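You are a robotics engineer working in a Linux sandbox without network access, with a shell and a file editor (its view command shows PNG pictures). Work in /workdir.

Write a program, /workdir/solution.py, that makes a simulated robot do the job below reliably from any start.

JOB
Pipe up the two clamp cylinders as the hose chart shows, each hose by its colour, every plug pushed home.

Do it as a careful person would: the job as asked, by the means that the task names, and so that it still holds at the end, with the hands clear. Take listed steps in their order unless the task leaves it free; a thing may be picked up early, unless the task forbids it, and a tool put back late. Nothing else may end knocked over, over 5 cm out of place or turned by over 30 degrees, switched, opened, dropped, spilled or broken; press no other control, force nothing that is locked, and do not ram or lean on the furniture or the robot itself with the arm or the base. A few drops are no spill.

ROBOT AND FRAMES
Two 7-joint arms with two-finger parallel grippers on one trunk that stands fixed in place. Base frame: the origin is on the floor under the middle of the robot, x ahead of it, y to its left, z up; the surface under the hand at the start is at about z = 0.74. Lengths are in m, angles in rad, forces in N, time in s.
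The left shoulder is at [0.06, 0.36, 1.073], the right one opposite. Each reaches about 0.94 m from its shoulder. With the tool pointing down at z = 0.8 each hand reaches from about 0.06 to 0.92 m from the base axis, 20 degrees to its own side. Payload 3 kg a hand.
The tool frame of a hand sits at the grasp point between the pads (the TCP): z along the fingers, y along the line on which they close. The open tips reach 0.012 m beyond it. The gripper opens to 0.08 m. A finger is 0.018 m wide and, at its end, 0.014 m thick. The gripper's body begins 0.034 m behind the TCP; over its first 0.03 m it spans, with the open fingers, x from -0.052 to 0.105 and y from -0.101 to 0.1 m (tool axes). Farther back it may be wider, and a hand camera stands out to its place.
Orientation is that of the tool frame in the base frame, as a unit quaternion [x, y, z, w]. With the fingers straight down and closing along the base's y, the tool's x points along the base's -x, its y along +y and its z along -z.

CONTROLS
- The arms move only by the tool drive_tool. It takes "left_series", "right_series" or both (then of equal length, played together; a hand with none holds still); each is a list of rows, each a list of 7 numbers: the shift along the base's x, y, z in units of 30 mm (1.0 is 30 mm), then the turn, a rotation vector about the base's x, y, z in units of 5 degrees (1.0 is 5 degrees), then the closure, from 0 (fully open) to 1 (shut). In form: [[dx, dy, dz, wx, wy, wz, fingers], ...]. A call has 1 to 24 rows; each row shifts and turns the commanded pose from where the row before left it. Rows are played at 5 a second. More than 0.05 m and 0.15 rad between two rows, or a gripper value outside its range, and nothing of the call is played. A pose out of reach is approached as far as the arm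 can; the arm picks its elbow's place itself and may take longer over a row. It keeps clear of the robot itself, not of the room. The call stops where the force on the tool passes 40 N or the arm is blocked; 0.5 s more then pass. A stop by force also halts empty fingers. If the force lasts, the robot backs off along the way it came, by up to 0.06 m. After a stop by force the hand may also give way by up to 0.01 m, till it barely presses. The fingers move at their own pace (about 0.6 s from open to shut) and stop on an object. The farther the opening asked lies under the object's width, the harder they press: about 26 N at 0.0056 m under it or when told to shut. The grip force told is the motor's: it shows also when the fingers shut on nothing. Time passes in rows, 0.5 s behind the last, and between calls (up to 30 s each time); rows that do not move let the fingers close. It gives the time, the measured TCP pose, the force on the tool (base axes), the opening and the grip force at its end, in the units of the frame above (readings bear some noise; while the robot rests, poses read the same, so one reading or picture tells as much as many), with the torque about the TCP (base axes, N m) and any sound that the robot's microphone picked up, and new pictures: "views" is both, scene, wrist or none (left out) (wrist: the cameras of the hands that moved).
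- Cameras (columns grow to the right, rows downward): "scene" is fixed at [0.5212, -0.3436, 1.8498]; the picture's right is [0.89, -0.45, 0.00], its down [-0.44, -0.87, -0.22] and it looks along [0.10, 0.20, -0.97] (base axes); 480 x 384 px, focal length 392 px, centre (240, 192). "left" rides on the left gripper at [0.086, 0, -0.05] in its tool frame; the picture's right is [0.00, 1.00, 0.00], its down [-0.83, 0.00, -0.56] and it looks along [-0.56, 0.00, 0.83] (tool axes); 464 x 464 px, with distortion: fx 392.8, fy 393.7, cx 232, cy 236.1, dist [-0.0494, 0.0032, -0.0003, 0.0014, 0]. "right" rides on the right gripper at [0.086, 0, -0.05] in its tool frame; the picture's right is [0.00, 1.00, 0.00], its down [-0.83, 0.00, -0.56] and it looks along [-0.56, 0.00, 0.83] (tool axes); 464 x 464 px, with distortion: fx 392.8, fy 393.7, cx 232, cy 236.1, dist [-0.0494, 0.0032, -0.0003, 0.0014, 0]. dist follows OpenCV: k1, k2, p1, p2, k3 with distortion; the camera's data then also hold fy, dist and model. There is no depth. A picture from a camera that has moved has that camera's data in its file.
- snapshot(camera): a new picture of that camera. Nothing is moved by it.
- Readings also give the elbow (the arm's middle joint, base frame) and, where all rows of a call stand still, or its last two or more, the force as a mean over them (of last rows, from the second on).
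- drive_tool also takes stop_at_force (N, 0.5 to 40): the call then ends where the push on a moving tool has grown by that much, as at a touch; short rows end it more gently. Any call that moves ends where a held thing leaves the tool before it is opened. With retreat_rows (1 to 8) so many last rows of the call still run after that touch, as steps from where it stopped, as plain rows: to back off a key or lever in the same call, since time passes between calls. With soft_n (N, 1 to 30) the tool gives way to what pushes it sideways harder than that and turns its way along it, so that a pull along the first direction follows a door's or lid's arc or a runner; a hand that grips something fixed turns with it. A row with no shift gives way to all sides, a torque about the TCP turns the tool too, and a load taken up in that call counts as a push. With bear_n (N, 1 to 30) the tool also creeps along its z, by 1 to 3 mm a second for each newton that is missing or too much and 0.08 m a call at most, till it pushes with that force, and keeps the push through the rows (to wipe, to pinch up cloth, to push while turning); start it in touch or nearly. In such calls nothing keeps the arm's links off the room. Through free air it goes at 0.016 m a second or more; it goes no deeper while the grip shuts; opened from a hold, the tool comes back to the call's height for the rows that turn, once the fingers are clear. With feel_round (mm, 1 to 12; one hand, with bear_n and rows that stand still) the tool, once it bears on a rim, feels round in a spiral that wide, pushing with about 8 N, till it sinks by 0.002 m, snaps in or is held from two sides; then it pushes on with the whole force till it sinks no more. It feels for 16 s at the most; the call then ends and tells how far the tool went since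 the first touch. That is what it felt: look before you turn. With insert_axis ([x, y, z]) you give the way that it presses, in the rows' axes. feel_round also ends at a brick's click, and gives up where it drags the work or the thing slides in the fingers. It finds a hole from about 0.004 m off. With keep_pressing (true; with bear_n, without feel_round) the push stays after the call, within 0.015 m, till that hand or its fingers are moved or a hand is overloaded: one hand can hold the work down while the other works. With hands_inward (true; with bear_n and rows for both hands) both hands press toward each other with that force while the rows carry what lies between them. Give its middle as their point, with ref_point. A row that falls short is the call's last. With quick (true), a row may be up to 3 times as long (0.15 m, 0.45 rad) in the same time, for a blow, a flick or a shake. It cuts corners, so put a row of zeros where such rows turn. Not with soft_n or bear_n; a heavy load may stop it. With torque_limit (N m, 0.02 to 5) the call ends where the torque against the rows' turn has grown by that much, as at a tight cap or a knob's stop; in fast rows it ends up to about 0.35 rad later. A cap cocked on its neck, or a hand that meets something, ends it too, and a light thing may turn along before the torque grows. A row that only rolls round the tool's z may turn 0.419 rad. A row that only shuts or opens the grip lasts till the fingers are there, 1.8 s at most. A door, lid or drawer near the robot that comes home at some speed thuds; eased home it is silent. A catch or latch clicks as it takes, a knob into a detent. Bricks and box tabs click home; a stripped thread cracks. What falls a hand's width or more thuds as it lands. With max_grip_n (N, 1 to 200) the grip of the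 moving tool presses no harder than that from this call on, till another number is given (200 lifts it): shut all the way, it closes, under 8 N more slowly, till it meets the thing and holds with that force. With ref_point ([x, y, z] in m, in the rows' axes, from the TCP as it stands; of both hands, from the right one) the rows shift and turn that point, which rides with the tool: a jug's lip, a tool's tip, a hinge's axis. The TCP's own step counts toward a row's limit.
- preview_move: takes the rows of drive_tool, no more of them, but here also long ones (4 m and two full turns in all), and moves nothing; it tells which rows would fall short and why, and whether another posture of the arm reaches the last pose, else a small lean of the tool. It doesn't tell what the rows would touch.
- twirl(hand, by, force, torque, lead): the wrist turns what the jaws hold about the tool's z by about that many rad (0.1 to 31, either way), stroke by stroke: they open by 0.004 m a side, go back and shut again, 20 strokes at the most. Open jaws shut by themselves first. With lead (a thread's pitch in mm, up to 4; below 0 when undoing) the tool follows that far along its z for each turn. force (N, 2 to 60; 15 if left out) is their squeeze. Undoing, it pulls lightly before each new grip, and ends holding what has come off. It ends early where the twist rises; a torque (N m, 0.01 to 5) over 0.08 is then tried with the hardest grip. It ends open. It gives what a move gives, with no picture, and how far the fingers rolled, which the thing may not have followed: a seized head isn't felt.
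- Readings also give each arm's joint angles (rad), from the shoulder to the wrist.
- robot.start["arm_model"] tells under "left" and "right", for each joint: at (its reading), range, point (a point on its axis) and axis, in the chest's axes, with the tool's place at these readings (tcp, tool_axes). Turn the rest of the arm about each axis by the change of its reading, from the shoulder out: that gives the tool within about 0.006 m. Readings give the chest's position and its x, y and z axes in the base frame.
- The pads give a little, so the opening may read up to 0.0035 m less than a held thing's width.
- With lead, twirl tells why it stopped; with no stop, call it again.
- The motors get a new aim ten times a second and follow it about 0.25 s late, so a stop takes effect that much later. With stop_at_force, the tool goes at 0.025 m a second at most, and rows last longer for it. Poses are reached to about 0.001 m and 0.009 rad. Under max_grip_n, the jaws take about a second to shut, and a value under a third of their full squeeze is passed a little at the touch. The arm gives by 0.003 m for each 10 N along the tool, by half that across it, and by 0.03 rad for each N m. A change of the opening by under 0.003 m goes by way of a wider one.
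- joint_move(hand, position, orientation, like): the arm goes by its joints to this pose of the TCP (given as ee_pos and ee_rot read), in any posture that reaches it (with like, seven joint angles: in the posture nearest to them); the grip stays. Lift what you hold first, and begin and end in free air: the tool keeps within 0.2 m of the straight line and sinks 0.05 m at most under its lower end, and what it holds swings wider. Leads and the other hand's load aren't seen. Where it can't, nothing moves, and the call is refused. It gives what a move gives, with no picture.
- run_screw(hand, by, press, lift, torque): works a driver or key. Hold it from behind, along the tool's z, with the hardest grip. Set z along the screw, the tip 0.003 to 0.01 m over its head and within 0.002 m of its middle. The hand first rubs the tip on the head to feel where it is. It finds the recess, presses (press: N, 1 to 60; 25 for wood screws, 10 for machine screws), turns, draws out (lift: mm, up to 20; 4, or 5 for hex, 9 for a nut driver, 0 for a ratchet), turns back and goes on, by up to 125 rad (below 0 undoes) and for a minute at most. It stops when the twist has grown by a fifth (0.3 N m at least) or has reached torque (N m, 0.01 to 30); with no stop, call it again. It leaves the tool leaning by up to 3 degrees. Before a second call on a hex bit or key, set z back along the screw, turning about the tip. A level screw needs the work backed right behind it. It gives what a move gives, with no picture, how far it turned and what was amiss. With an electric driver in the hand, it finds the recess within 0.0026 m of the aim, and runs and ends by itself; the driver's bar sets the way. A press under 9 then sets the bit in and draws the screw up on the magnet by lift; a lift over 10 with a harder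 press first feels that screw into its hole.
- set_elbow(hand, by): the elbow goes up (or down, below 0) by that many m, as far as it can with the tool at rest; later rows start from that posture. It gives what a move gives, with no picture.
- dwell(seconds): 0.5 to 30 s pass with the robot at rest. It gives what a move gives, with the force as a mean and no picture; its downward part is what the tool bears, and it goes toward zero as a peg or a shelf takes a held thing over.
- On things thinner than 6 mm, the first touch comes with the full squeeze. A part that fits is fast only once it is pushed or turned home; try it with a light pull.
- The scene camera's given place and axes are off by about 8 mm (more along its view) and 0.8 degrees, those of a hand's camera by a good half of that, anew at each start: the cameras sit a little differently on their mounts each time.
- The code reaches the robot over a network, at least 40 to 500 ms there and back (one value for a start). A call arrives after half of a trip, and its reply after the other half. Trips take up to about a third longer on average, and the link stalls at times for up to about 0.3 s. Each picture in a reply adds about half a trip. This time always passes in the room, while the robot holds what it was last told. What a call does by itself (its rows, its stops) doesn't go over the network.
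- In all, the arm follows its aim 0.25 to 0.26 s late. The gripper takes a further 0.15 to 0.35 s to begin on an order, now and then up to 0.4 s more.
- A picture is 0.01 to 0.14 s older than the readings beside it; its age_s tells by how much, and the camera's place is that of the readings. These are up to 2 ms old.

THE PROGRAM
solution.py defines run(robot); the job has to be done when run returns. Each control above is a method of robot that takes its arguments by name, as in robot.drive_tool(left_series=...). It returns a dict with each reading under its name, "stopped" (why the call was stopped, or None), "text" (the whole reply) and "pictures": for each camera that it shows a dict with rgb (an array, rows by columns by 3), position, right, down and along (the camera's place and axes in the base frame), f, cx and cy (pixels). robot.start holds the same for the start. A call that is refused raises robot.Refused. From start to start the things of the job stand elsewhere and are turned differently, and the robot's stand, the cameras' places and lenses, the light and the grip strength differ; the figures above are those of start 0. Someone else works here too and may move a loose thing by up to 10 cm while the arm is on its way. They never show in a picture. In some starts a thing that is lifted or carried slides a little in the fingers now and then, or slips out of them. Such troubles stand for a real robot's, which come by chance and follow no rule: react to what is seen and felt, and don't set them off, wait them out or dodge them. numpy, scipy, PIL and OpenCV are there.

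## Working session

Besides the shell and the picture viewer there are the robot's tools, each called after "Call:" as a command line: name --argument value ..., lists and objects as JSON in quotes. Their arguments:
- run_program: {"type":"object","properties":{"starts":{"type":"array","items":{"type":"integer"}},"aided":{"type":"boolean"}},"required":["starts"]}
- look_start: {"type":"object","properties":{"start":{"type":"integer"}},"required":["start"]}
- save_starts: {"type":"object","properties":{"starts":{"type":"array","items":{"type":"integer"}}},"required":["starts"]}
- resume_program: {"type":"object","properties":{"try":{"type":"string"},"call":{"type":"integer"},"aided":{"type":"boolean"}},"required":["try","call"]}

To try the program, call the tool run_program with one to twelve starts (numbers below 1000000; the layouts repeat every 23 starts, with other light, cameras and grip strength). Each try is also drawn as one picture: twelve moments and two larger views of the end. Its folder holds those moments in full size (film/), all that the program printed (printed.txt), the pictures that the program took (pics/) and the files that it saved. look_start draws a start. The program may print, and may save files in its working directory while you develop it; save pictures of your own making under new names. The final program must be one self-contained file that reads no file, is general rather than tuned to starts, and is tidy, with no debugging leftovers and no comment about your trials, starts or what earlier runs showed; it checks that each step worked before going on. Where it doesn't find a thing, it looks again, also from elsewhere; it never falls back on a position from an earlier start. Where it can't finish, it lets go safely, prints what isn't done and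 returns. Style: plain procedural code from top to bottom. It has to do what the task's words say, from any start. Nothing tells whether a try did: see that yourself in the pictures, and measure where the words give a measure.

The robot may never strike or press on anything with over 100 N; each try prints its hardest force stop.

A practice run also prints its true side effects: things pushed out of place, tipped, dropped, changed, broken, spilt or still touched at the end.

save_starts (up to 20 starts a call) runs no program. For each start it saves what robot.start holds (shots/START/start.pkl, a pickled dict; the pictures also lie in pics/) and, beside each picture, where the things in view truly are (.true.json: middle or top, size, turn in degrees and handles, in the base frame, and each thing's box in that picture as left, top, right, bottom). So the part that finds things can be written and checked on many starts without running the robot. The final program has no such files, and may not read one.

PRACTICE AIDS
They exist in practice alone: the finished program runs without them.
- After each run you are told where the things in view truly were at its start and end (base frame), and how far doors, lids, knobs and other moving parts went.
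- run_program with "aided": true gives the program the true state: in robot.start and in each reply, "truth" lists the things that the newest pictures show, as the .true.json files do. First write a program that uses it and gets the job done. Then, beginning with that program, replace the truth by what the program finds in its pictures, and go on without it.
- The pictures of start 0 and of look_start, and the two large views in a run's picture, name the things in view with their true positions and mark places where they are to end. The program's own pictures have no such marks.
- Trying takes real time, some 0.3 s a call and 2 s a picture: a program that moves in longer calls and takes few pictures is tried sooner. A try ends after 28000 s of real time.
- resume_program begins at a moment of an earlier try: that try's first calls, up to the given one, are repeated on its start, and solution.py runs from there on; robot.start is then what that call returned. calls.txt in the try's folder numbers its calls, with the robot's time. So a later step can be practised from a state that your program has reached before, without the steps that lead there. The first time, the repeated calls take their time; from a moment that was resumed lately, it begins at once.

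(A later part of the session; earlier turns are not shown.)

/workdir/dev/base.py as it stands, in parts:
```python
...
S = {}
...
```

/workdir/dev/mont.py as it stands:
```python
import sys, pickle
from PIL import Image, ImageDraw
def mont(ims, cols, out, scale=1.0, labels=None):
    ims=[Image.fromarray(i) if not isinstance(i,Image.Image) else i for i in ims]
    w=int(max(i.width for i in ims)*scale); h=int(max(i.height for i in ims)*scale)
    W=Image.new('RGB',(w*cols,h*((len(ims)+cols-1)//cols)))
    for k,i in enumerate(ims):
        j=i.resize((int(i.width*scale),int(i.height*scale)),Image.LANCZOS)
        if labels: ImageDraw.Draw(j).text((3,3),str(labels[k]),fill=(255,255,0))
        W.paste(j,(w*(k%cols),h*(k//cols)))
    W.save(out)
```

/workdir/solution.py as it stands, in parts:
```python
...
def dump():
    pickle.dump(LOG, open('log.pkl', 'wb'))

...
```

View /workdir/v/a.png

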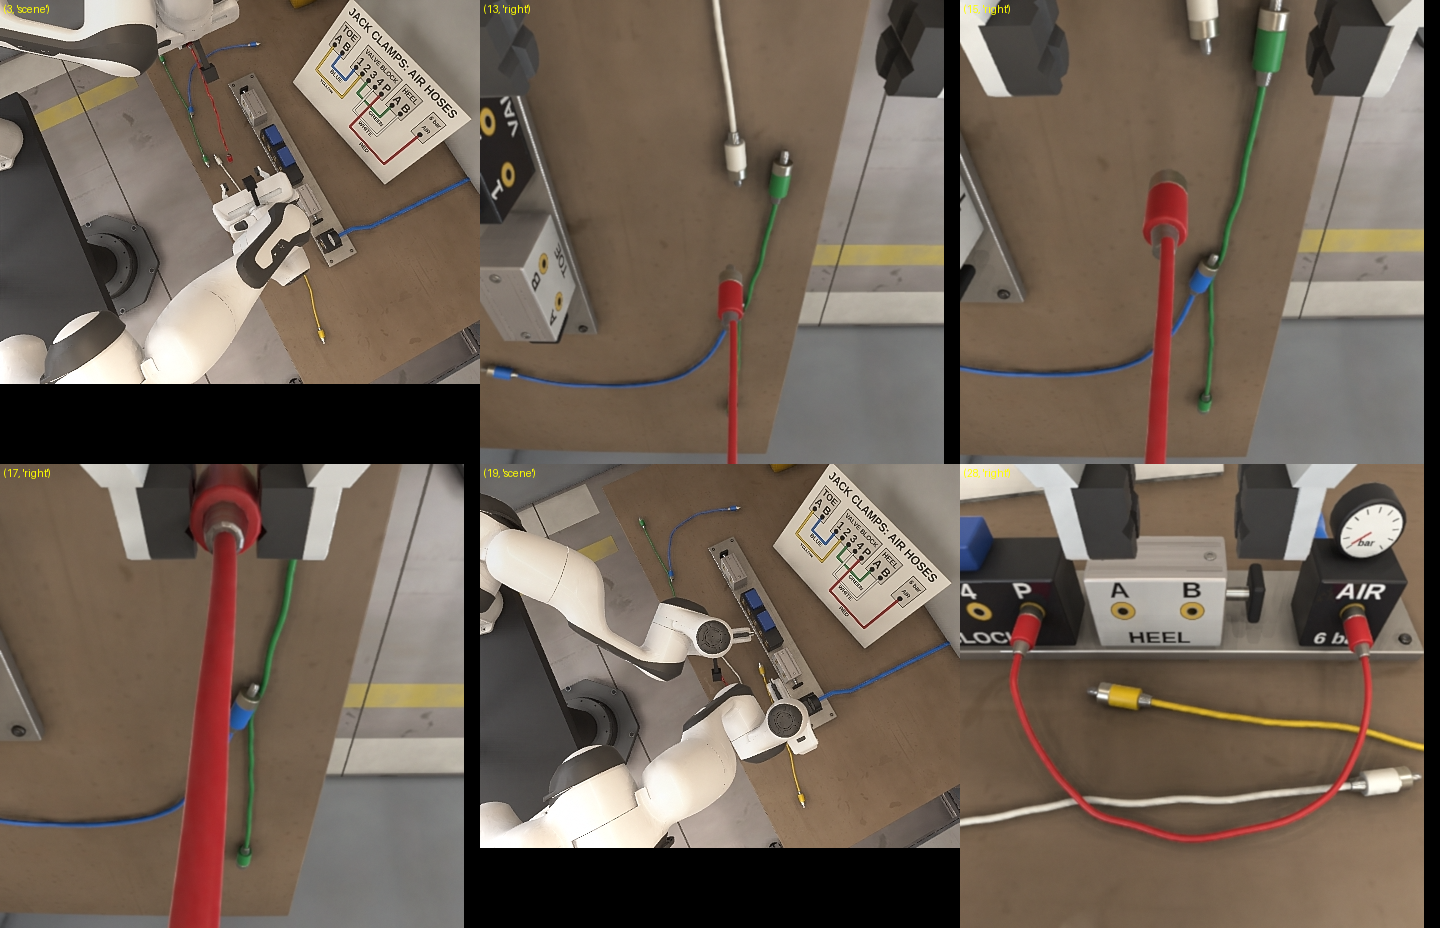

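```bash
cd /workdir/dev
cat > p1_head.py <<'EOF'
"""Pipe up the two clamp cylinders as the hose chart shows.

The hand cameras find the ports, and are calibrated on them, and read the chart.
Each hose is then lifted by one plug, the other hand takes the plug that hangs
down, and the two plugs are pushed home one after the other and tried with a pull.

Lengths are in metres. A hand's attitude is (yaw, pitch, roll) in degrees: yaw is
the heading of a plug held in it, pitch leans the fingers toward that heading, and
roll turns the hand about the plug.
"""
import cv2
import numpy as np
from scipy.optimize import least_squares, minimize
from scipy.spatial.transform import Rotation

HANDS = ("left", "right")
SIDE = {"left": 1, "right": -1}
OTHER = {"left": "right", "right": "left"}
UP = np.array([0.0, 0.0, 1.0])
COLOURS = ("yellow", "blue", "green", "white", "red")

# The rail. Its frame sits on port 3: x into the ports, y to the left, z up.
PORTS = {"TOE A": 0.192, "TOE B": 0.148, "1": 0.070, "2": 0.035, "3": 0.0, "4": -0.035,
         "P": -0.070, "HEEL A": -0.128, "HEEL B": -0.172, "AIR": -0.275}
PORT_HEIGHT = 0.044
RING_RADIUS = 0.0078

EOF
cat > p2_motion.py <<'EOF'

# ---------------------------------------------------------------- moving

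def unit(v):
    return np.asarray(v, float) / np.linalg.norm(v)


def attitude(angles):
    """The tool's rotation for (yaw, pitch, roll)."""
    yaw, pitch, roll = angles
    return Rotation.from_euler("ZXY", [yaw, roll, 180 - pitch], degrees=True)


def tool_pose(cell, hand):
    reply = cell["reply"]
    return np.array(reply[hand + "_ee_pos"]), Rotation.from_quat(reply[hand + "_ee_rot"])


def opening(cell, hand):
    return cell["reply"][hand + "_width"]


def drive(cell, rows, **options):
    """Play rows for one or both hands, in as many calls as they need."""
    count = max(len(r) for r in rows.values())
    for first in range(0, count, 24):
        series = {hand + "_series": r[first:first + 24] for hand, r in rows.items()}
        cell["reply"] = cell["robot"].drive_tool(**series, **options)
        if cell["reply"]["stopped"]:
            for hand in rows:
                cell["aim"][hand] = tool_pose(cell, hand)
                cell["angles"][hand] = angles_near(cell["aim"][hand][1], cell["angles"][hand])
            return False
    return True


def angles_near(rotation, guess):
    """The (yaw, pitch, roll) of a rotation, with the yaw unwrapped toward a guess."""
    yaw, roll, tilt = rotation.as_euler("ZXY", degrees=True)
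    yaw = guess[0] + (yaw - guess[0] + 180) % 360 - 180
    return np.array([yaw, (360 - tilt) % 360 - 180, roll])


def path_rows(cell, hand, places, angles):
    """Rows that take the commanded pose through the given places and attitudes."""
    place, turn = cell["aim"][hand]
    rows = []
    for p, a in zip(places, angles):
        rotation = attitude(a)
        step = np.degrees((rotation * turn.inv()).as_rotvec()) / 5
        rows.append([*((p - place) / 0.03), *step, cell["grip"][hand]])
        place, turn = p, rotation
    return [[float(v) for v in row] for row in rows]


def move(cell, ways, speed=0.2, ease=0, **options):
    """Move hands through their (place, angles) waypoints together; True if they got there.

    With ease, the way is taken in that many rows that start and end gently, so that
    a hanging plug is not set swinging.
    """
    knots = {hand: np.array([[*cell["aim"][hand][0], *cell["angles"][hand]]]
                            + [[*p, *a] for p, a in way], float) for hand, way in ways.items()}
    steps = np.array([np.diff(k, axis=0) for k in knots.values()])
    need = np.maximum(np.linalg.norm(steps[..., :3], axis=2) / (speed / 5),
                      np.abs(steps[..., 3:]).sum(axis=2) / 7.5).max(axis=0)
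    marks = np.r_[0, np.cumsum(np.maximum(np.ceil(need), 1))]
    times = np.arange(1, marks[-1] + 1)
    if ease:
        count = max(ease, 2 * int(marks[-1]))
        phase = np.arange(1, count + 1) / count
        times = marks[-1] * (phase - np.sin(2 * np.pi * phase) / (2 * np.pi))
    rows = {}
    for hand, k in knots.items():
        path = np.array([np.interp(times, marks, column) for column in k.T]).T
        rows[hand] = path_rows(cell, hand, path[:, :3], path[:, 3:])
        cell["aim"][hand] = (k[-1, :3], attitude(k[-1, 3:]))
        cell["angles"][hand] = k[-1, 3:]
    if not drive(cell, rows, **options):
        return False
    return all(np.linalg.norm(tool_pose(cell, hand)[0] - k[-1, :3]) < 0.008
               for hand, k in knots.items())


def go(cell, hand, place, angles=None, **options):
    angles = cell["angles"][hand] if angles is None else angles
    return move(cell, {hand: [(place, angles)]}, **options)


def shift(cell, hand, by, **options):
    return go(cell, hand, cell["aim"][hand][0] + by, **options)


def set_grip(cell, hand, width):
    """Open the fingers to a width, or shut them with 0."""
    cell["grip"][hand] = 1 - width / 0.08
    drive(cell, {hand: [[0, 0, 0, 0, 0, 0, cell["grip"][hand]]]})


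def wait(cell, seconds):
    cell["reply"] = cell["robot"].dwell(seconds=seconds)


def park(cell, *hands):
    """Take empty hands up and out to their own sides."""
    ways = {}
    for hand in hands:
        place = cell["aim"][hand][0]
        above = np.array([place[0], place[1], max(place[2], 0.95)])
        ways[hand] = [(above, cell["angles"][hand]), ([0.55, 0.48 * SIDE[hand], 1.02], (0, 0, 0))]
    return move(cell, ways)

EOF
cat > p3_cam.py <<'EOF'

# ---------------------------------------------------------------- cameras

def look(cell, hand):
    """A new picture from a hand's camera, with its mount's correction applied."""
    picture = cell["robot"].snapshot(camera=hand)["pictures"][hand]
    axes = np.array([picture["right"], picture["down"], picture["along"]]).T
    view = {"hand": hand, "rgb": picture["rgb"], "dist": np.array(picture["dist"], float),
            "lens": np.array([[picture["f"], 0, picture["cx"]],
                              [0, picture["fy"], picture["cy"]], [0, 0, 1.0]]),
            "told": (np.array(picture["position"]), Rotation.from_matrix(axes).as_matrix())}
    return mounted(view, cell["mount"][hand])


def mounted(view, mount):
    place, axes = view["told"]
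    return dict(view, place=place + axes @ mount[:3],
                axes=axes @ Rotation.from_rotvec(mount[3:]).as_matrix())


def project(view, points):
    """Pixels of base-frame points; points beside or behind the camera land far outside."""
    q = (np.asarray(points) - view["place"]) @ view["axes"]
    xy = np.clip(q[..., :2] / np.maximum(q[..., 2:], 1e-4), -1.5, 1.5)
    x, y = xy[..., 0], xy[..., 1]
    k1, k2, p1, p2 = view["dist"][:4]
    r2 = x * x + y * y
    radial = 1 + k1 * r2 + k2 * r2 * r2
    bent = np.stack([x * radial + 2 * p1 * x * y + p2 * (r2 + 2 * x * x),
                     y * radial + p1 * (r2 + 2 * y * y) + 2 * p2 * x * y], axis=-1)
    return bent * np.diag(view["lens"])[:2] + view["lens"][:2, 2]


def rays(view, pixels):
    pixels = np.array(pixels, float).reshape(-1, 1, 2)
    flat = cv2.undistortPoints(pixels, view["lens"], view["dist"])[:, 0]
    return np.c_[flat, np.ones(len(flat))] @ view["axes"].T


def on_level(view, pixels, height):
    """Where the rays through pixels meet a level plane."""
    d = rays(view, pixels)
    return view["place"] + d * ((height - view["place"][2]) / np.minimum(d[:, 2:], -1e-3))


# ---------------------------------------------------------------- the rail

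def rail_axes(rail):
    return Rotation.from_euler("z", rail[3]).as_matrix()


def from_rail(rail, points):
    return rail[:3] + np.asarray(points, float) @ rail_axes(rail).T


def to_rail(rail, points):
    return (np.asarray(points) - rail[:3]) @ rail_axes(rail)


def port_places(rail):
    return from_rail(rail, [[0, y, 0] for y in PORTS.values()])


def find_rings(view):
    """Pixel centres of the brass rings: yellowish ellipses with a hole."""
    big = cv2.resize(view["rgb"].astype(np.float32), None, fx=3, fy=3, interpolation=cv2.INTER_CUBIC)
    brass = cv2.GaussianBlur((big[..., 0] + big[..., 1]) / 2 - big[..., 2], (0, 0), 1.5)
    groups = []
    for level in range(12, 100, 7):
        contours, tree = cv2.findContours((brass > level).astype(np.uint8),
                                          cv2.RETR_CCOMP, cv2.CHAIN_APPROX_NONE)
        for contour, links in zip(contours, tree[0] if contours else []):
            if links[3] >= 0 or links[2] < 0 or not 60 < len(contour) < 900:
                continue
            centre, size, _ = cv2.fitEllipse(contour)
            fill = cv2.contourArea(contour) / (np.pi * size[0] * size[1] / 4)
            inside = contour.min() > 2 and contour.max() < len(brass) - 3
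            if inside and abs(fill - 1) < 0.02 and min(size) > 0.4 * max(size):
                centre = (np.array(centre) + 0.5) / 3 - 0.5
                group = next((g for g in groups if np.linalg.norm(g[0] - centre) < 4), None)
                if group is None:
                    groups.append([centre])
                else:
                    group.append(centre)
    return np.array([np.median(g, axis=0) for g in groups if len(g) > 1]).reshape(-1, 2)


def match_ports(points):
    """The rail pose that puts the most ports on the given ring places, and their number."""
    best = (0, None)
    for point in points:
        for y in PORTS.values():
            for yaw in np.radians(np.arange(-20, 20.1, 1.0)):
                rail = np.array([point[0] + y * np.sin(yaw), point[1] - y * np.cos(yaw), point[2], yaw])
                gaps = np.linalg.norm(port_places(rail)[:, None] - points, axis=2).min(axis=1)
                score = np.exp(-(gaps / 0.012) ** 2).sum()
                if score > best[0]:
                    best = (score, rail)
    return best


def ring_pixels(view, rail):
    """Where the middles of the rings' outlines fall in a picture."""
    angle = np.linspace(0, 2 * np.pi, 32, endpoint=False)
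    circle = RING_RADIUS * np.c_[0 * angle, np.cos(angle), np.sin(angle)] @ rail_axes(rail).T
    outline = project(view, port_places(rail)[:, None] + circle)
    return (outline.min(axis=1) + outline.max(axis=1)) / 2


def ring_sightings(view, rail, within):
    """(port index, pixel) for each ring seen within a distance of where a port should be."""
    expected = ring_pixels(view, rail)
    depth = np.linalg.norm(port_places(rail) - view["place"], axis=1)
    sightings = []
    for pixel in view["rings"]:
        gaps = np.linalg.norm(expected - pixel, axis=1) * depth / view["lens"][0, 0]
        if gaps.min() < within:
            sightings.append((int(gaps.argmin()), pixel))
    return sightings


def adjust(cell, views, within):
    """Fit the rail's pose and both camera mounts to the rings; gives the misses in pixels."""
    seen = [(v, ring_sightings(mounted(v, cell["mount"][v["hand"]]), cell["rail"], within)) for v in views]
    seen = [(v, [k for k, _ in s], np.array([p for _, p in s])) for v, s in seen if s]
    slack = np.tile([0.005, 0.005, 0.012, 0.012, 0.012, 0.012], 2)

    def misses(x):
        mounts = dict(zip(HANDS, x[4:].reshape(2, 6)))
        parts = [(ring_pixels(mounted(v, mounts[v["hand"]]), x[:4])[k] - p).ravel() for v, k, p in seen]
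        return np.concatenate(parts + [0.5 * x[4:] / slack])

    start = np.r_[cell["rail"], cell["mount"]["left"], cell["mount"]["right"]]
    fit = least_squares(misses, start, loss="soft_l1", f_scale=0.7, x_scale=0.001)
    cell["rail"] = fit.x[:4]
    cell["mount"] = dict(zip(HANDS, fit.x[4:].reshape(2, 6)))
    return np.linalg.norm(fit.fun[:-12].reshape(-1, 2), axis=1)


def aim_camera(target, distance, angles):
    """The tool place that has a target in the middle of the hand's picture."""
    eye = np.array([0.086, 0, -0.05]) + distance * np.array([-0.56, 0, 0.83])
    return np.asarray(target) - attitude(angles).apply(eye)


def find_rail(cell):
    """Find the ports from above, then measure them and the camera mounts from close by."""
    views = []
    for x, y, z in ((0.62, 0.17, 0.96), (0.66, 0.25, 0.93), (0.54, 0.16, 0.95), (0.66, 0.36, 0.97)):
        move(cell, {hand: [([x, y * SIDE[hand], z], (0, 8, 0))] for hand in HANDS})
        for hand in HANDS:
            view = look(cell, hand)
            views.append(dict(view, rings=find_rings(view)))
        points = [on_level(v, v["rings"], cell["table"] + PORT_HEIGHT) for v in views if len(v["rings"])]
        score, cell["rail"] = match_ports(np.concatenate(points)) if points else (0, None)
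        if score > 6.5:
            break
    else:
        return False
    adjust(cell, views, 0.016)
    for hand in HANDS:
        park(cell, OTHER[hand])
        side = SIDE[hand]
        for along, distance, angles in ((0.08, 0.21, (0, -8, 0)), (0.13, 0.19, (-35, 12, 0)),
                                        (0.10, 0.17, (0, 32, 0)), (0.03, 0.17, (35, 12, 0)),
                                        (0.06, 0.21, (0, 5, -24)), (0.13, 0.21, (0, 5, 24)),
                                        (0.05, 0.15, (0, 15, 0)), (0.16, 0.15, (0, 15, 0))):
            angles = np.array(angles) * [side, 1, side]
            target = from_rail(cell["rail"], [0, side * along - 0.02, 0])
            place = aim_camera(target, distance, angles)
            place[2] = max(place[2], cell["table"] + 0.135)
            go(cell, hand, place, angles)
            view = look(cell, hand)
            views.append(dict(view, rings=find_rings(view)))
        adjust(cell, views, 0.014)
        park(cell, hand)
    misses = adjust(cell, views, 0.004)
    cell["table"] = cell["rail"][2] - PORT_HEIGHT
    return len(misses) >= 40 and np.median(misses) < 1.5

EOF
cat > hook.py <<'EOF'


# ---- dev logging
import pickle as _pk, time as _tm, traceback as _tb
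LOG = []
TAG = ['']
class _Spy:
    def __init__(s, r): s.r = r; s.start = r.start; s.Refused = r.Refused; s.last = r.start; s.n = 0
    def __getattr__(s, name):
        f = getattr(s.r, name)
        def call(**kw):
            out = f(**kw); s.n += 1
            if 'time' in out: s.last = out
            ex = [l for l in out['text'].split('\n') if not l.startswith(('left_', 'right_', 'chest', 'time', 'taken', 'left joints', 'right joints'))]
            if ex and name != 'preview_move': print('   #%d t=%s %s: %s' % (s.n, s.last['time'], name, ' | '.join(ex)[:260]))
            if out.get('pictures'):
                import sys
                fr = sys._getframe(1); st = []
                while fr and len(st) < 4: st.append(fr.f_code.co_name); fr = fr.f_back
                c = CELL[0]
                LOG.append({'n': s.n, 'stack': st, 'pictures': out['pictures'], 'truth': out.get('truth'), 'last': {k: v for k, v in s.last.items() if k not in ('pictures', 'text', 'arm_model', 'truth')},
                            'cell': _pk.loads(_pk.dumps({k: v for k, v in c.items() if k not in ('robot', 'reply') and not k.startswith('_')}))})
            s.truth = out.get('truth') or getattr(s, 'truth', None)
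            return out
        return call
CELL = [None]
_new_cell = new_cell
def new_cell(robot):
    CELL[0] = _new_cell(robot); return CELL[0]
_run = run
def run(robot):
    t0 = _tm.time()
    try:
        _run(_Spy(robot))
    except Exception:
        _tb.print_exc(); print(_tb.format_exc())
    _pk.dump(LOG, open('log.pkl', 'wb'))
    print('real s', round(_tm.time() - t0), 'pics', len(LOG))
EOF
cat > e4.py <<'EOF'
def new_cell(robot):
    cell = {"robot": robot, "reply": robot.start, "table": 0.74, "rail": None,
            "mount": {hand: np.zeros(6) for hand in HANDS}, "grip": {hand: 0.0 for hand in HANDS}}
    cell["aim"] = {hand: tool_pose(cell, hand) for hand in HANDS}
    cell["angles"] = {hand: angles_near(cell["aim"][hand][1], (0, 0, 0)) for hand in HANDS}
    return cell

def run(robot):
    cell = new_cell(robot)
    ok = find_rail(cell)
    print(ok, np.round(cell['rail'], 4), {h: np.round(m * 1000, 1) for h, m in cell['mount'].items()})
    for hand, y in (('left', 0.08), ('right', -0.12)):
        go(cell, hand, [0.66, cell['rail'][1] + y, 1.0], (0, 40, 0)); look(cell, hand); park(cell, hand)
    for y, x in ((0.45, 0.64), (0.2, 0.6)):
        move(cell, {h: [([x, y * SIDE[h], 1.02], (0, -10, 0))] for h in HANDS})
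        for h in HANDS: look(cell, h)
    move(cell, {h: [([0.55, 0.6 * SIDE[h], 1.25], (0, 0, 0))] for h in HANDS})
    for h in HANDS: look(cell, h)
EOF
cat p1_head.py p2_motion.py p3_cam.py e4.py hook.py > ../solution.py; cd ..; python3 -c "
from solution import *
print(attitude((30,15,10)).as_quat(), (Rotation.from_euler('z',30,degrees=True)*Rotation.from_euler('x',10,degrees=True)*Rotation.from_euler('y',-15,degrees=True)*Rotation.from_quat([0,1,0,0])).as_quat())
print(angles_near(attitude((130,-75,10)),(100,0,0)),angles_near(attitude((-190,15,-10)),(-170,0,0)))
for a,d in [((0,-8,0),.21),((-35,12,0),.19),((0,32,0),.17),((0,5,24),.21),((0,15,0),.15)]: print(aim_camera([0.765,0,0.784],d,a))
"
```

```text
[-0.24463988  0.95696236  0.11711987  0.10323427] [-0.24463988  0.95696236  0.11711987  0.10323427]
[130. -75.  10.] [-190.   15.  -10.]
[0.75100675 0.         0.91148819]
[0.73031194 0.02428884 0.8851051 ]
[0.70892231 0.         0.85638192]
[ 0.72268679 -0.04924478  0.89460558]
[0.74764983 0.         0.85647911]
```

```bash
cd /workdir/dev; sed -i 's/cell\["table"\] + 0.135/cell["table"] + 0.145/' p3_cam.py; cat p1_head.py p2_motion.py p3_cam.py e4.py hook.py > ../solution.py
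```

```text
(no output)
```

Call:
run_program --starts '[1,9,12,13,14,20]' --aided true

```text
start 1: the program ran to its end; ended at 82 s after 54 calls; force stops 0; side effects: none; picture: runs/008_start1/film.png
truly, at the start (base frame, m): blue hose middle [0.65, 0.346, 0.744]; blue plug middle [0.656, 0.532, 0.747], turned -2.0 degrees; blue plug middle [0.633, 0.162, 0.747], turned 177.0 degrees; yellow hose middle [0.604, -0.138, 0.743]; yellow plug middle [0.578, 0.045, 0.747], turned 7.0 degrees; yellow plug middle [0.623, -0.322, 0.747], turned -173.0 degrees; green hose middle [0.638, 0.198, 0.743]; green plug middle [0.628, 0.382, 0.747], turned -5.0 degrees; green plug middle [0.644, 0.013, 0.747], turned -178.0 degrees; white hose middle [0.705, -0.204, 0.743]; white plug middle [0.68, -0.021, 0.747], turned 7.0 degrees; white plug middle [0.727, -0.388, 0.747], turned -173.0 degrees; red hose middle [0.697, 0.277, 0.743]; red plug middle [0.712, 0.461, 0.747], turned -6.0 degrees; red plug middle [0.674, 0.093, 0.747], turned 174.0 degrees
truly, at the end (base frame, m): blue hose middle [0.65, 0.346, 0.744]; blue plug middle [0.656, 0.532, 0.747], turned -2.0 degrees; blue plug middle [0.633, 0.162, 0.747], turned 177.0 degrees; yellow hose middle [0.604, -0.138, 0.743]; yellow plug middle [0.578, 0.045, 0.747], turned 7.0 degrees; yellow plug middle [0.623, -0.322, 0.747], turned -173.0 degrees; green hose middle [0.638, 0.198, 0.743]; green plug middle [0.628, 0.382, 0.747], turned -5.0 degrees; green plug middle [0.644, 0.013, 0.747], turned -178.0 degrees; white hose middle [0.705, -0.204, 0.743]; white plug middle [0.68, -0.021, 0.747], turned 7.0 degrees; white plug middle [0.727, -0.388, 0.747], turned -173.0 degrees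; red hose middle [0.697, 0.277, 0.743]; red plug middle [0.712, 0.461, 0.747], turned -6.0 degrees; red plug middle [0.674, 0.093, 0.747], turned 174.0 degrees
True [0.7648 0.0698 0.7843 0.0016] {'left': array([-4. , -1.9,  2.9, -4.3, 12.6,  2.1]), 'right': array([ 4.4, -1.3,  6. ,  2.8, -2.2,  4.9])}
real s 78 pics 26

start 9: the program ran to its end; ended at 90 s after 54 calls; force stops 0; side effects: none; picture: runs/008_start9/film.png
truly, at the start (base frame, m): blue hose middle [0.706, 0.226, 0.745]; blue plug middle [0.787, 0.384, 0.747], turned -22.0 degrees; blue plug middle [0.562, 0.132, 0.748], turned 102.0 degrees; yellow hose middle [0.719, -0.263, 0.743]; yellow plug middle [0.716, -0.078, 0.747], turned 0.0 degrees; yellow plug middle [0.713, -0.448, 0.747], turned 180.0 degrees; green hose middle [0.649, 0.276, 0.743]; green plug middle [0.703, 0.453, 0.747], turned -19.0 degrees; green plug middle [0.585, 0.102, 0.747], turned 162.0 degrees; white hose middle [0.656, -0.193, 0.743]; white plug middle [0.605, -0.015, 0.747], turned 15.0 degrees; white plug middle [0.703, -0.372, 0.747], turned -165.0 degrees; red hose middle [0.7, 0.136, 0.746]; red plug middle [0.827, 0.245, 0.757], turned -76.0 degrees; red plug middle [0.664, -0.034, 0.747], turned -176.0 degrees; hose chart middle [1.031, 0.056, 0.873], turned -105.0 degrees
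truly, at the end (base frame, m): blue hose middle [0.706, 0.226, 0.745]; blue plug middle [0.787, 0.384, 0.747], turned -22.0 degrees; blue plug middle [0.562, 0.132, 0.748], turned 102.0 degrees; yellow hose middle [0.719, -0.263, 0.743]; yellow plug middle [0.716, -0.078, 0.747], turned 0.0 degrees; yellow plug middle [0.713, -0.448, 0.747], turned 180.0 degrees; green hose middle [0.649, 0.276, 0.743]; green plug middle [0.703, 0.453, 0.747], turned -19.0 degrees; green plug middle [0.585, 0.102, 0.747], turned 162.0 degrees; white hose middle [0.656, -0.193, 0.743]; white plug middle [0.605, -0.015, 0.747], turned 15.0 degrees; white plug middle [0.703, -0.372, 0.747], turned -165.0 degrees; red hose middle [0.7, 0.136, 0.746]; red plug middle [0.827, 0.245, 0.757], turned -76.0 degrees; red plug middle [0.664, -0.034, 0.747], turned -176.0 degrees
True [ 0.7651 -0.03    0.7843 -0.0014] {'left': array([-3.9,  1.9,  2.7,  6.4,  6. , -2. ]), 'right': array([-0.6, -1.5, -5.7,  3.8, -9. , -2.3])}
real s 77 pics 26

start 12: the program ran to its end; ended at 78 s after 54 calls; force stops 0; side effects: none; picture: runs/008_start12/film.png
truly, at the start (base frame, m): blue hose middle [0.585, 0.064, 0.743]; blue plug middle [0.574, 0.249, 0.747], turned 2.0 degrees; blue plug middle [0.584, -0.122, 0.747], turned -178.0 degrees; yellow hose middle [0.612, -0.262, 0.743]; yellow plug middle [0.645, -0.08, 0.747], turned -13.0 degrees; yellow plug middle [0.598, -0.446, 0.747], turned -179.0 degrees; green hose middle [0.64, 0.251, 0.743]; green plug middle [0.664, 0.435, 0.747], turned -9.0 degrees; green plug middle [0.605, 0.069, 0.747], turned 171.0 degrees; white hose middle [0.641, -0.204, 0.744]; white plug middle [0.597, -0.026, 0.747], turned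 6.0 degrees; white plug middle [0.661, -0.386, 0.747], turned 176.0 degrees; red hose middle [0.701, 0.189, 0.743]; red plug middle [0.709, 0.374, 0.747], turned -4.0 degrees; red plug middle [0.686, 0.004, 0.747], turned 176.0 degrees
truly, at the end (base frame, m): blue hose middle [0.585, 0.064, 0.743]; blue plug middle [0.574, 0.249, 0.747], turned 2.0 degrees; blue plug middle [0.584, -0.122, 0.747], turned -178.0 degrees; yellow hose middle [0.612, -0.262, 0.743]; yellow plug middle [0.645, -0.08, 0.747], turned -13.0 degrees; yellow plug middle [0.598, -0.446, 0.747], turned -179.0 degrees; green hose middle [0.64, 0.251, 0.743]; green plug middle [0.664, 0.435, 0.747], turned -9.0 degrees; green plug middle [0.605, 0.069, 0.747], turned 171.0 degrees; white hose middle [0.641, -0.204, 0.744]; white plug middle [0.597, -0.026, 0.747], turned 6.0 degrees; white plug middle [0.661, -0.386, 0.747], turned 176.0 degrees; red hose middle [0.701, 0.189, 0.743]; red plug middle [0.709, 0.374, 0.747], turned -4.0 degrees; red plug middle [0.686, 0.004, 0.747], turned 176.0 degrees
True [ 0.7647 -0.0303  0.7844  0.0019] {'left': array([-1. ,  0.5, -9.4, -5.9,  0.9, -1.3]), 'right': array([ -0. ,   2.1,  -4.8,  -7.1,   3. , -10.2])}
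real s 74 pics 26

start 13: the program ran to its end; ended at 80 s after 54 calls; force stops 0; side effects: none; picture: runs/008_start13/film.png
truly, at the start (base frame, m): blue hose middle [0.717, 0.166, 0.744]; blue plug middle [0.775, 0.342, 0.747], turned -19.0 degrees; blue plug middle [0.649, -0.006, 0.747], turned 166.0 degrees; yellow hose middle [0.685, -0.253, 0.743]; yellow plug middle [0.663, -0.069, 0.747], turned 5.0 degrees; yellow plug middle [0.698, -0.438, 0.747], turned -175.0 degrees; green hose middle [0.585, 0.138, 0.743]; green plug middle [0.579, 0.323, 0.747], turned 0.0 degrees; green plug middle [0.581, -0.047, 0.747], turned -180.0 degrees; white hose middle [0.634, -0.3, 0.743]; white plug middle [0.623, -0.115, 0.747], turned 3.0 degrees; white plug middle [0.641, -0.485, 0.747], turned -177.0 degrees; red hose middle [0.702, 0.189, 0.743]; red plug middle [0.684, 0.374, 0.747], turned 4.0 degrees; red plug middle [0.712, 0.004, 0.747], turned -175.0 degrees
truly, at the end (base frame, m): blue hose middle [0.717, 0.166, 0.744]; blue plug middle [0.775, 0.342, 0.747], turned -19.0 degrees; blue plug middle [0.649, -0.006, 0.747], turned 166.0 degrees; yellow hose middle [0.685, -0.253, 0.743]; yellow plug middle [0.663, -0.069, 0.747], turned 5.0 degrees; yellow plug middle [0.698, -0.438, 0.747], turned -175.0 degrees; green hose middle [0.585, 0.138, 0.743]; green plug middle [0.579, 0.323, 0.747], turned 0.0 degrees; green plug middle [0.581, -0.047, 0.747], turned -180.0 degrees; white hose middle [0.634, -0.3, 0.743]; white plug middle [0.623, -0.115, 0.747], turned 3.0 degrees; white plug middle [0.641, -0.485, 0.747], turned -177.0 degrees; red hose middle [0.702, 0.189, 0.743]; red plug middle [0.684, 0.374, 0.747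], turned 4.0 degrees; red plug middle [0.712, 0.004, 0.747], turned -175.0 degrees
   #5 t=8.3 drive_tool: left hand out of reach, approached as far as the arm can: row 6 (row 6: the arm is stretched; short by 0.011 m and 0.017 rad)
True [ 0.7649 -0.0795  0.7844 -0.003 ] {'left': array([ 2.7, -0.4, -5.1, -6.8, -2.1,  4.2]), 'right': array([  4.8,  -0.3,   4.7,   7.3,   7.6, -10.3])}
real s 74 pics 26

start 14: the program ran to its end; ended at 73 s after 54 calls; force stops 0; side effects: none; picture: runs/008_start14/film.png
truly, at the start (base frame, m): blue hose middle [0.67, 0.223, 0.743]; blue plug middle [0.662, 0.408, 0.747], turned 1.0 degrees; blue plug middle [0.667, 0.038, 0.747], turned -179.0 degrees; yellow hose middle [0.591, -0.251, 0.743]; yellow plug middle [0.595, -0.066, 0.747], turned -2.0 degrees; yellow plug middle [0.579, -0.436, 0.747], turned 177.0 degrees; green hose middle [0.607, 0.186, 0.743]; green plug middle [0.581, 0.369, 0.747], turned 6.0 degrees; green plug middle [0.623, 0.001, 0.747], turned -174.0 degrees; white hose middle [0.727, -0.318, 0.743]; white plug middle [0.668, -0.143, 0.747], turned 18.0 degrees; white plug middle [0.783, -0.495, 0.747], turned -162.0 degrees; red hose middle [0.71, 0.233, 0.743]; red plug middle [0.707, 0.418, 0.747], turned 0.0 degrees; red plug middle [0.705, 0.048, 0.747], turned 180.0 degrees
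truly, at the end (base frame, m): blue hose middle [0.67, 0.223, 0.743]; blue plug middle [0.662, 0.408, 0.747], turned 1.0 degrees; blue plug middle [0.667, 0.038, 0.747], turned -179.0 degrees; yellow hose middle [0.591, -0.251, 0.743]; yellow plug middle [0.595, -0.066, 0.747], turned -2.0 degrees; yellow plug middle [0.579, -0.436, 0.747], turned 177.0 degrees; green hose middle [0.607, 0.186, 0.743]; green plug middle [0.581, 0.369, 0.747], turned 6.0 degrees; green plug middle [0.623, 0.001, 0.747], turned -174.0 degrees; white hose middle [0.727, -0.318, 0.743]; white plug middle [0.668, -0.143, 0.747], turned 18.0 degrees; white plug middle [0.783, -0.495, 0.747], turned -162.0 degrees; red hose middle [0.71, 0.233, 0.743]; red plug middle [0.707, 0.418, 0.747], turned 0.0 degrees; red plug middle [0.705, 0.048, 0.747], turned 180.0 degrees
True [ 0.7651 -0.0299  0.7844 -0.0016] {'left': array([-2.4,  2.3,  4.5, -1. ,  4.2,  3.2]), 'right': array([-1.1, -2.7, -3.4,  0.3, -7.7,  0.6])}
real s 73 pics 26

start 20: the program ran to its end; ended at 89 s after 54 calls; force stops 0; side effects: none; picture: runs/008_start20/film.png
truly, at the start (base frame, m): blue hose middle [0.653, 0.253, 0.743]; blue plug middle [0.644, 0.438, 0.747], turned 1.0 degrees; blue plug middle [0.652, 0.068, 0.747], turned -179.0 degrees; yellow hose middle [0.75, -0.274, 0.743]; yellow plug middle [0.723, -0.09, 0.747], turned 7.0 degrees; yellow plug middle [0.771, -0.458, 0.747], turned -172.0 degrees; green hose middle [0.588, 0.297, 0.743]; green plug middle [0.585, 0.482, 0.747], turned -1.0 degrees; green plug middle [0.58, 0.112, 0.747], turned 179.0 degrees; white hose middle [0.711, -0.186, 0.743]; white plug middle [0.702, -0.001, 0.747], turned 2.0 degrees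; white plug middle [0.716, -0.372, 0.747], turned -178.0 degrees; red hose middle [0.687, 0.161, 0.743]; red plug middle [0.72, 0.343, 0.747], turned -12.0 degrees; red plug middle [0.646, -0.02, 0.747], turned 168.0 degrees
truly, at the end (base frame, m): blue hose middle [0.653, 0.253, 0.743]; blue plug middle [0.644, 0.438, 0.747], turned 1.0 degrees; blue plug middle [0.652, 0.068, 0.747], turned -179.0 degrees; yellow hose middle [0.75, -0.274, 0.743]; yellow plug middle [0.723, -0.09, 0.747], turned 7.0 degrees; yellow plug middle [0.771, -0.458, 0.747], turned -172.0 degrees; green hose middle [0.588, 0.297, 0.743]; green plug middle [0.585, 0.482, 0.747], turned -1.0 degrees; green plug middle [0.58, 0.112, 0.747], turned 179.0 degrees; white hose middle [0.711, -0.186, 0.743]; white plug middle [0.702, -0.001, 0.747], turned 2.0 degrees; white plug middle [0.716, -0.372, 0.747], turned -178.0 degrees; red hose middle [0.687, 0.161, 0.743]; red plug middle [0.72, 0.343, 0.747], turned -12.0 degrees; red plug middle [0.646, -0.02, 0.747], turned 168.0 degrees
True [ 0.7652  0.0203  0.7846 -0.0014] {'left': array([-2.1,  2.1,  1.2,  4.1, -0.9,  3.5]), 'right': array([ 3.6,  3.4, 13.8, -5.8, -1.6, -0.2])}
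real s 80 pics 26
```

```bash
cd /workdir/dev; cat > ld.py <<'EOF'
import sys,pickle,glob,numpy as np,cv2
sys.path.insert(0,'/workdir/dev')
from mont import mont
from scipy.spatial.transform import Rotation
def load(run): return pickle.load(open(f'/workdir/runs/{run}/log.pkl','rb'))
def view_of(S,e,cell=None):
    cell=cell or e['cell']
    (hand,p),=[(h,p) for h,p in e['pictures'].items() if h!='scene']
    class R:
        def snapshot(s,camera): return {'pictures':{hand:p}}
    return S.look(dict(cell,robot=R()),hand)
def rgb(e):
    (hand,p),=[(h,p) for h,p in e['pictures'].items()][:1]
    return p['rgb'][::-1,::-1] if hand!='scene' else p['rgb']
def parts(*names):
    import types
    m=types.ModuleType('S'); src=''.join(open('/workdir/dev/'+n).read() for n in names)
    open('/tmp/parts.py','w').write(src)
    exec(compile(src,'/tmp/parts.py','exec'),m.__dict__); return m
EOF
python3 -c "
from ld import *
ims=[]
for s in [9,12]:
    L=load(f'008_start{s}'); ims+=[rgb(L[i]) for i in (18,19,20,21,24,25)]
mont(ims,6,'../v/a.png',0.68)"
```

```text
(no output)
```

View /workdir/v/a.png

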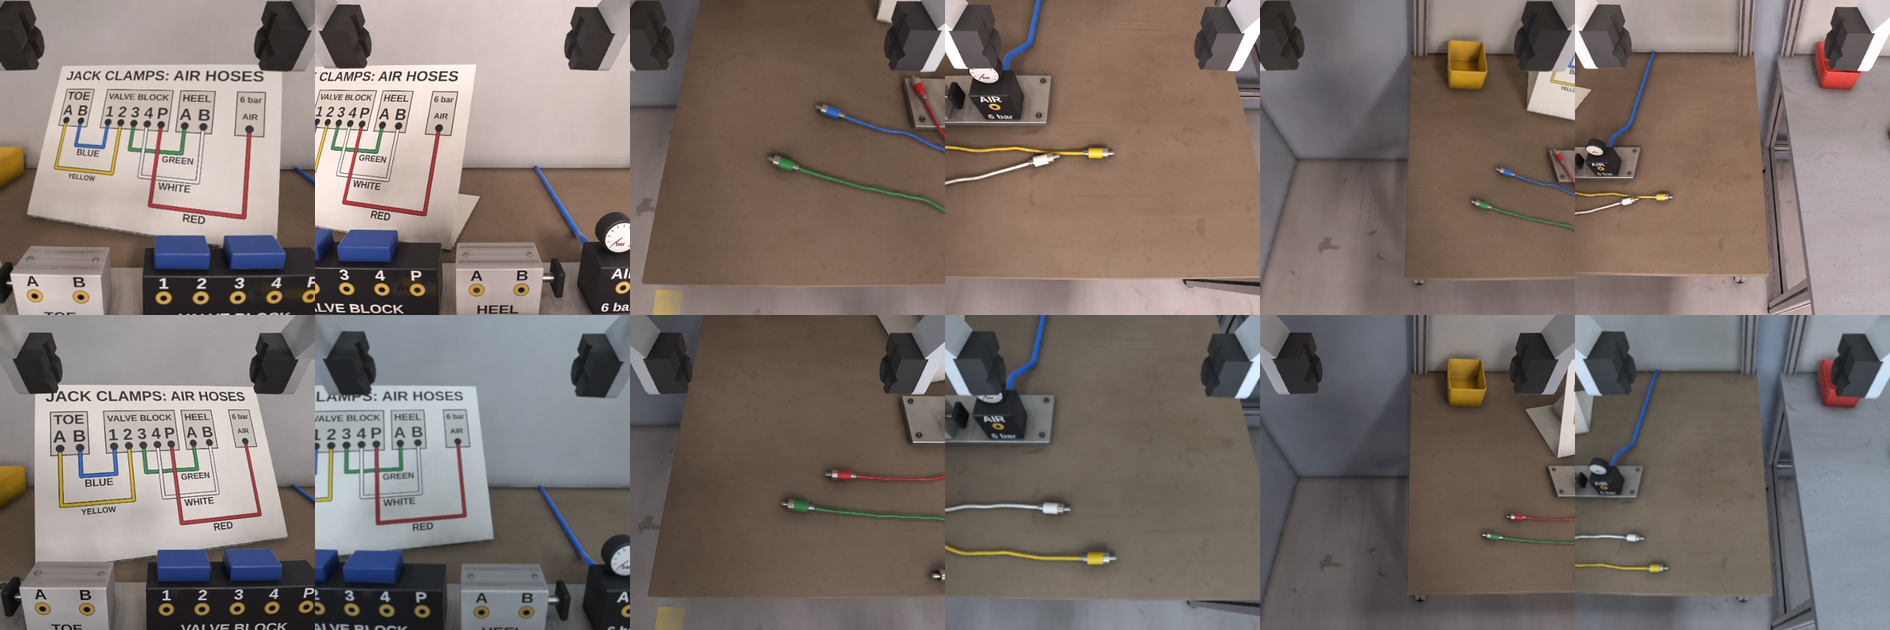

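```bash
cd /workdir/dev; cat > c1.py <<'EOF'
from ld import *
import json
S=parts('p1_head.py','p2_motion.py','p3_cam.py')
rows={c:[] for c in S.COLOURS}; T=[]
def do(v,truth):
    g=np.array([[x,y,0.74] for x in np.arange(0.58,0.73,0.005) for y in np.arange(-0.6,0.6,0.005)])
    uv=S.project(v,g); ok=(uv>5).all(1)&(uv<[458,350]).all(1)
    if ok.sum()<200: return
    px=v['rgb'][uv[ok,1].astype(int),uv[ok,0].astype(int)].astype(float); t=np.median(px,0); T.append(t)
    for th in truth:
        if 'plug' not in th['name']: continue
        a=np.radians(th['yaw']+90); c=np.array(th['centre'])-0.005*np.array([np.cos(a),np.sin(a),0])
        u=S.project(v,c)
        if (u>10).all() and (u<[450,350]).all():
            x,y=u.round().astype(int); rows[th['name'].split()[0]].append(np.median(v['rgb'][y-2:y+3,x-2:x+3].reshape(-1,3),0)/t)
for s in [1,9,12,13,14,20]:
    L=load(f'008_start{s}')
    for i in [0,1,20,21,22,23]: do(view_of(S,L[i],L[-1]['cell']),L[i]['truth'])
for s in range(25):
    d=pickle.load(open(f'../shots/{s}/start.pkl','rb'))
    for h in S.HANDS:
        do(view_of(S,{'pictures':{h:d['pictures'][h]}},{'mount':{h:np.zeros(6)}}),json.load(open(f'../shots/{s}/pics/000_{h}.true.json'))['things'])
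T=np.array(T); np.set_printoptions(precision=2,suppress=True)
print('table',np.percentile(T,[0,10,50,90,100],axis=0).tolist(), np.percentile(T/T[:,1:2],[0,50,100],axis=0))
for c,r in rows.items(): print(c,len(r),np.percentile(r,[15,50,85],axis=0).round(2).tolist())
EOF
python3 c1.py
```

```text
table [[78.0, 62.0, 49.0], [86.0, 71.0, 60.0], [105.0, 86.0, 70.5], [126.0, 101.0, 87.0], [149.0, 119.0, 104.0]] [[1.07 1.   0.75]
 [1.22 1.   0.82]
 [1.31 1.   0.92]]
yellow 49 [[1.49, 1.45, 0.38], [1.88, 1.9, 0.61], [2.13, 2.13, 0.89]]
blue 59 [[0.39, 0.94, 1.85], [0.49, 1.12, 2.45], [0.68, 1.33, 2.77]]
green 53 [[0.46, 1.2, 0.81], [0.58, 1.41, 1.0], [0.68, 1.57, 1.18]]
white 58 [[1.67, 1.92, 2.18], [1.93, 2.27, 2.65], [2.13, 2.48, 2.93]]
red 74 [[1.26, 0.47, 0.6], [1.59, 0.61, 0.75], [1.8, 0.81, 0.99]]
```

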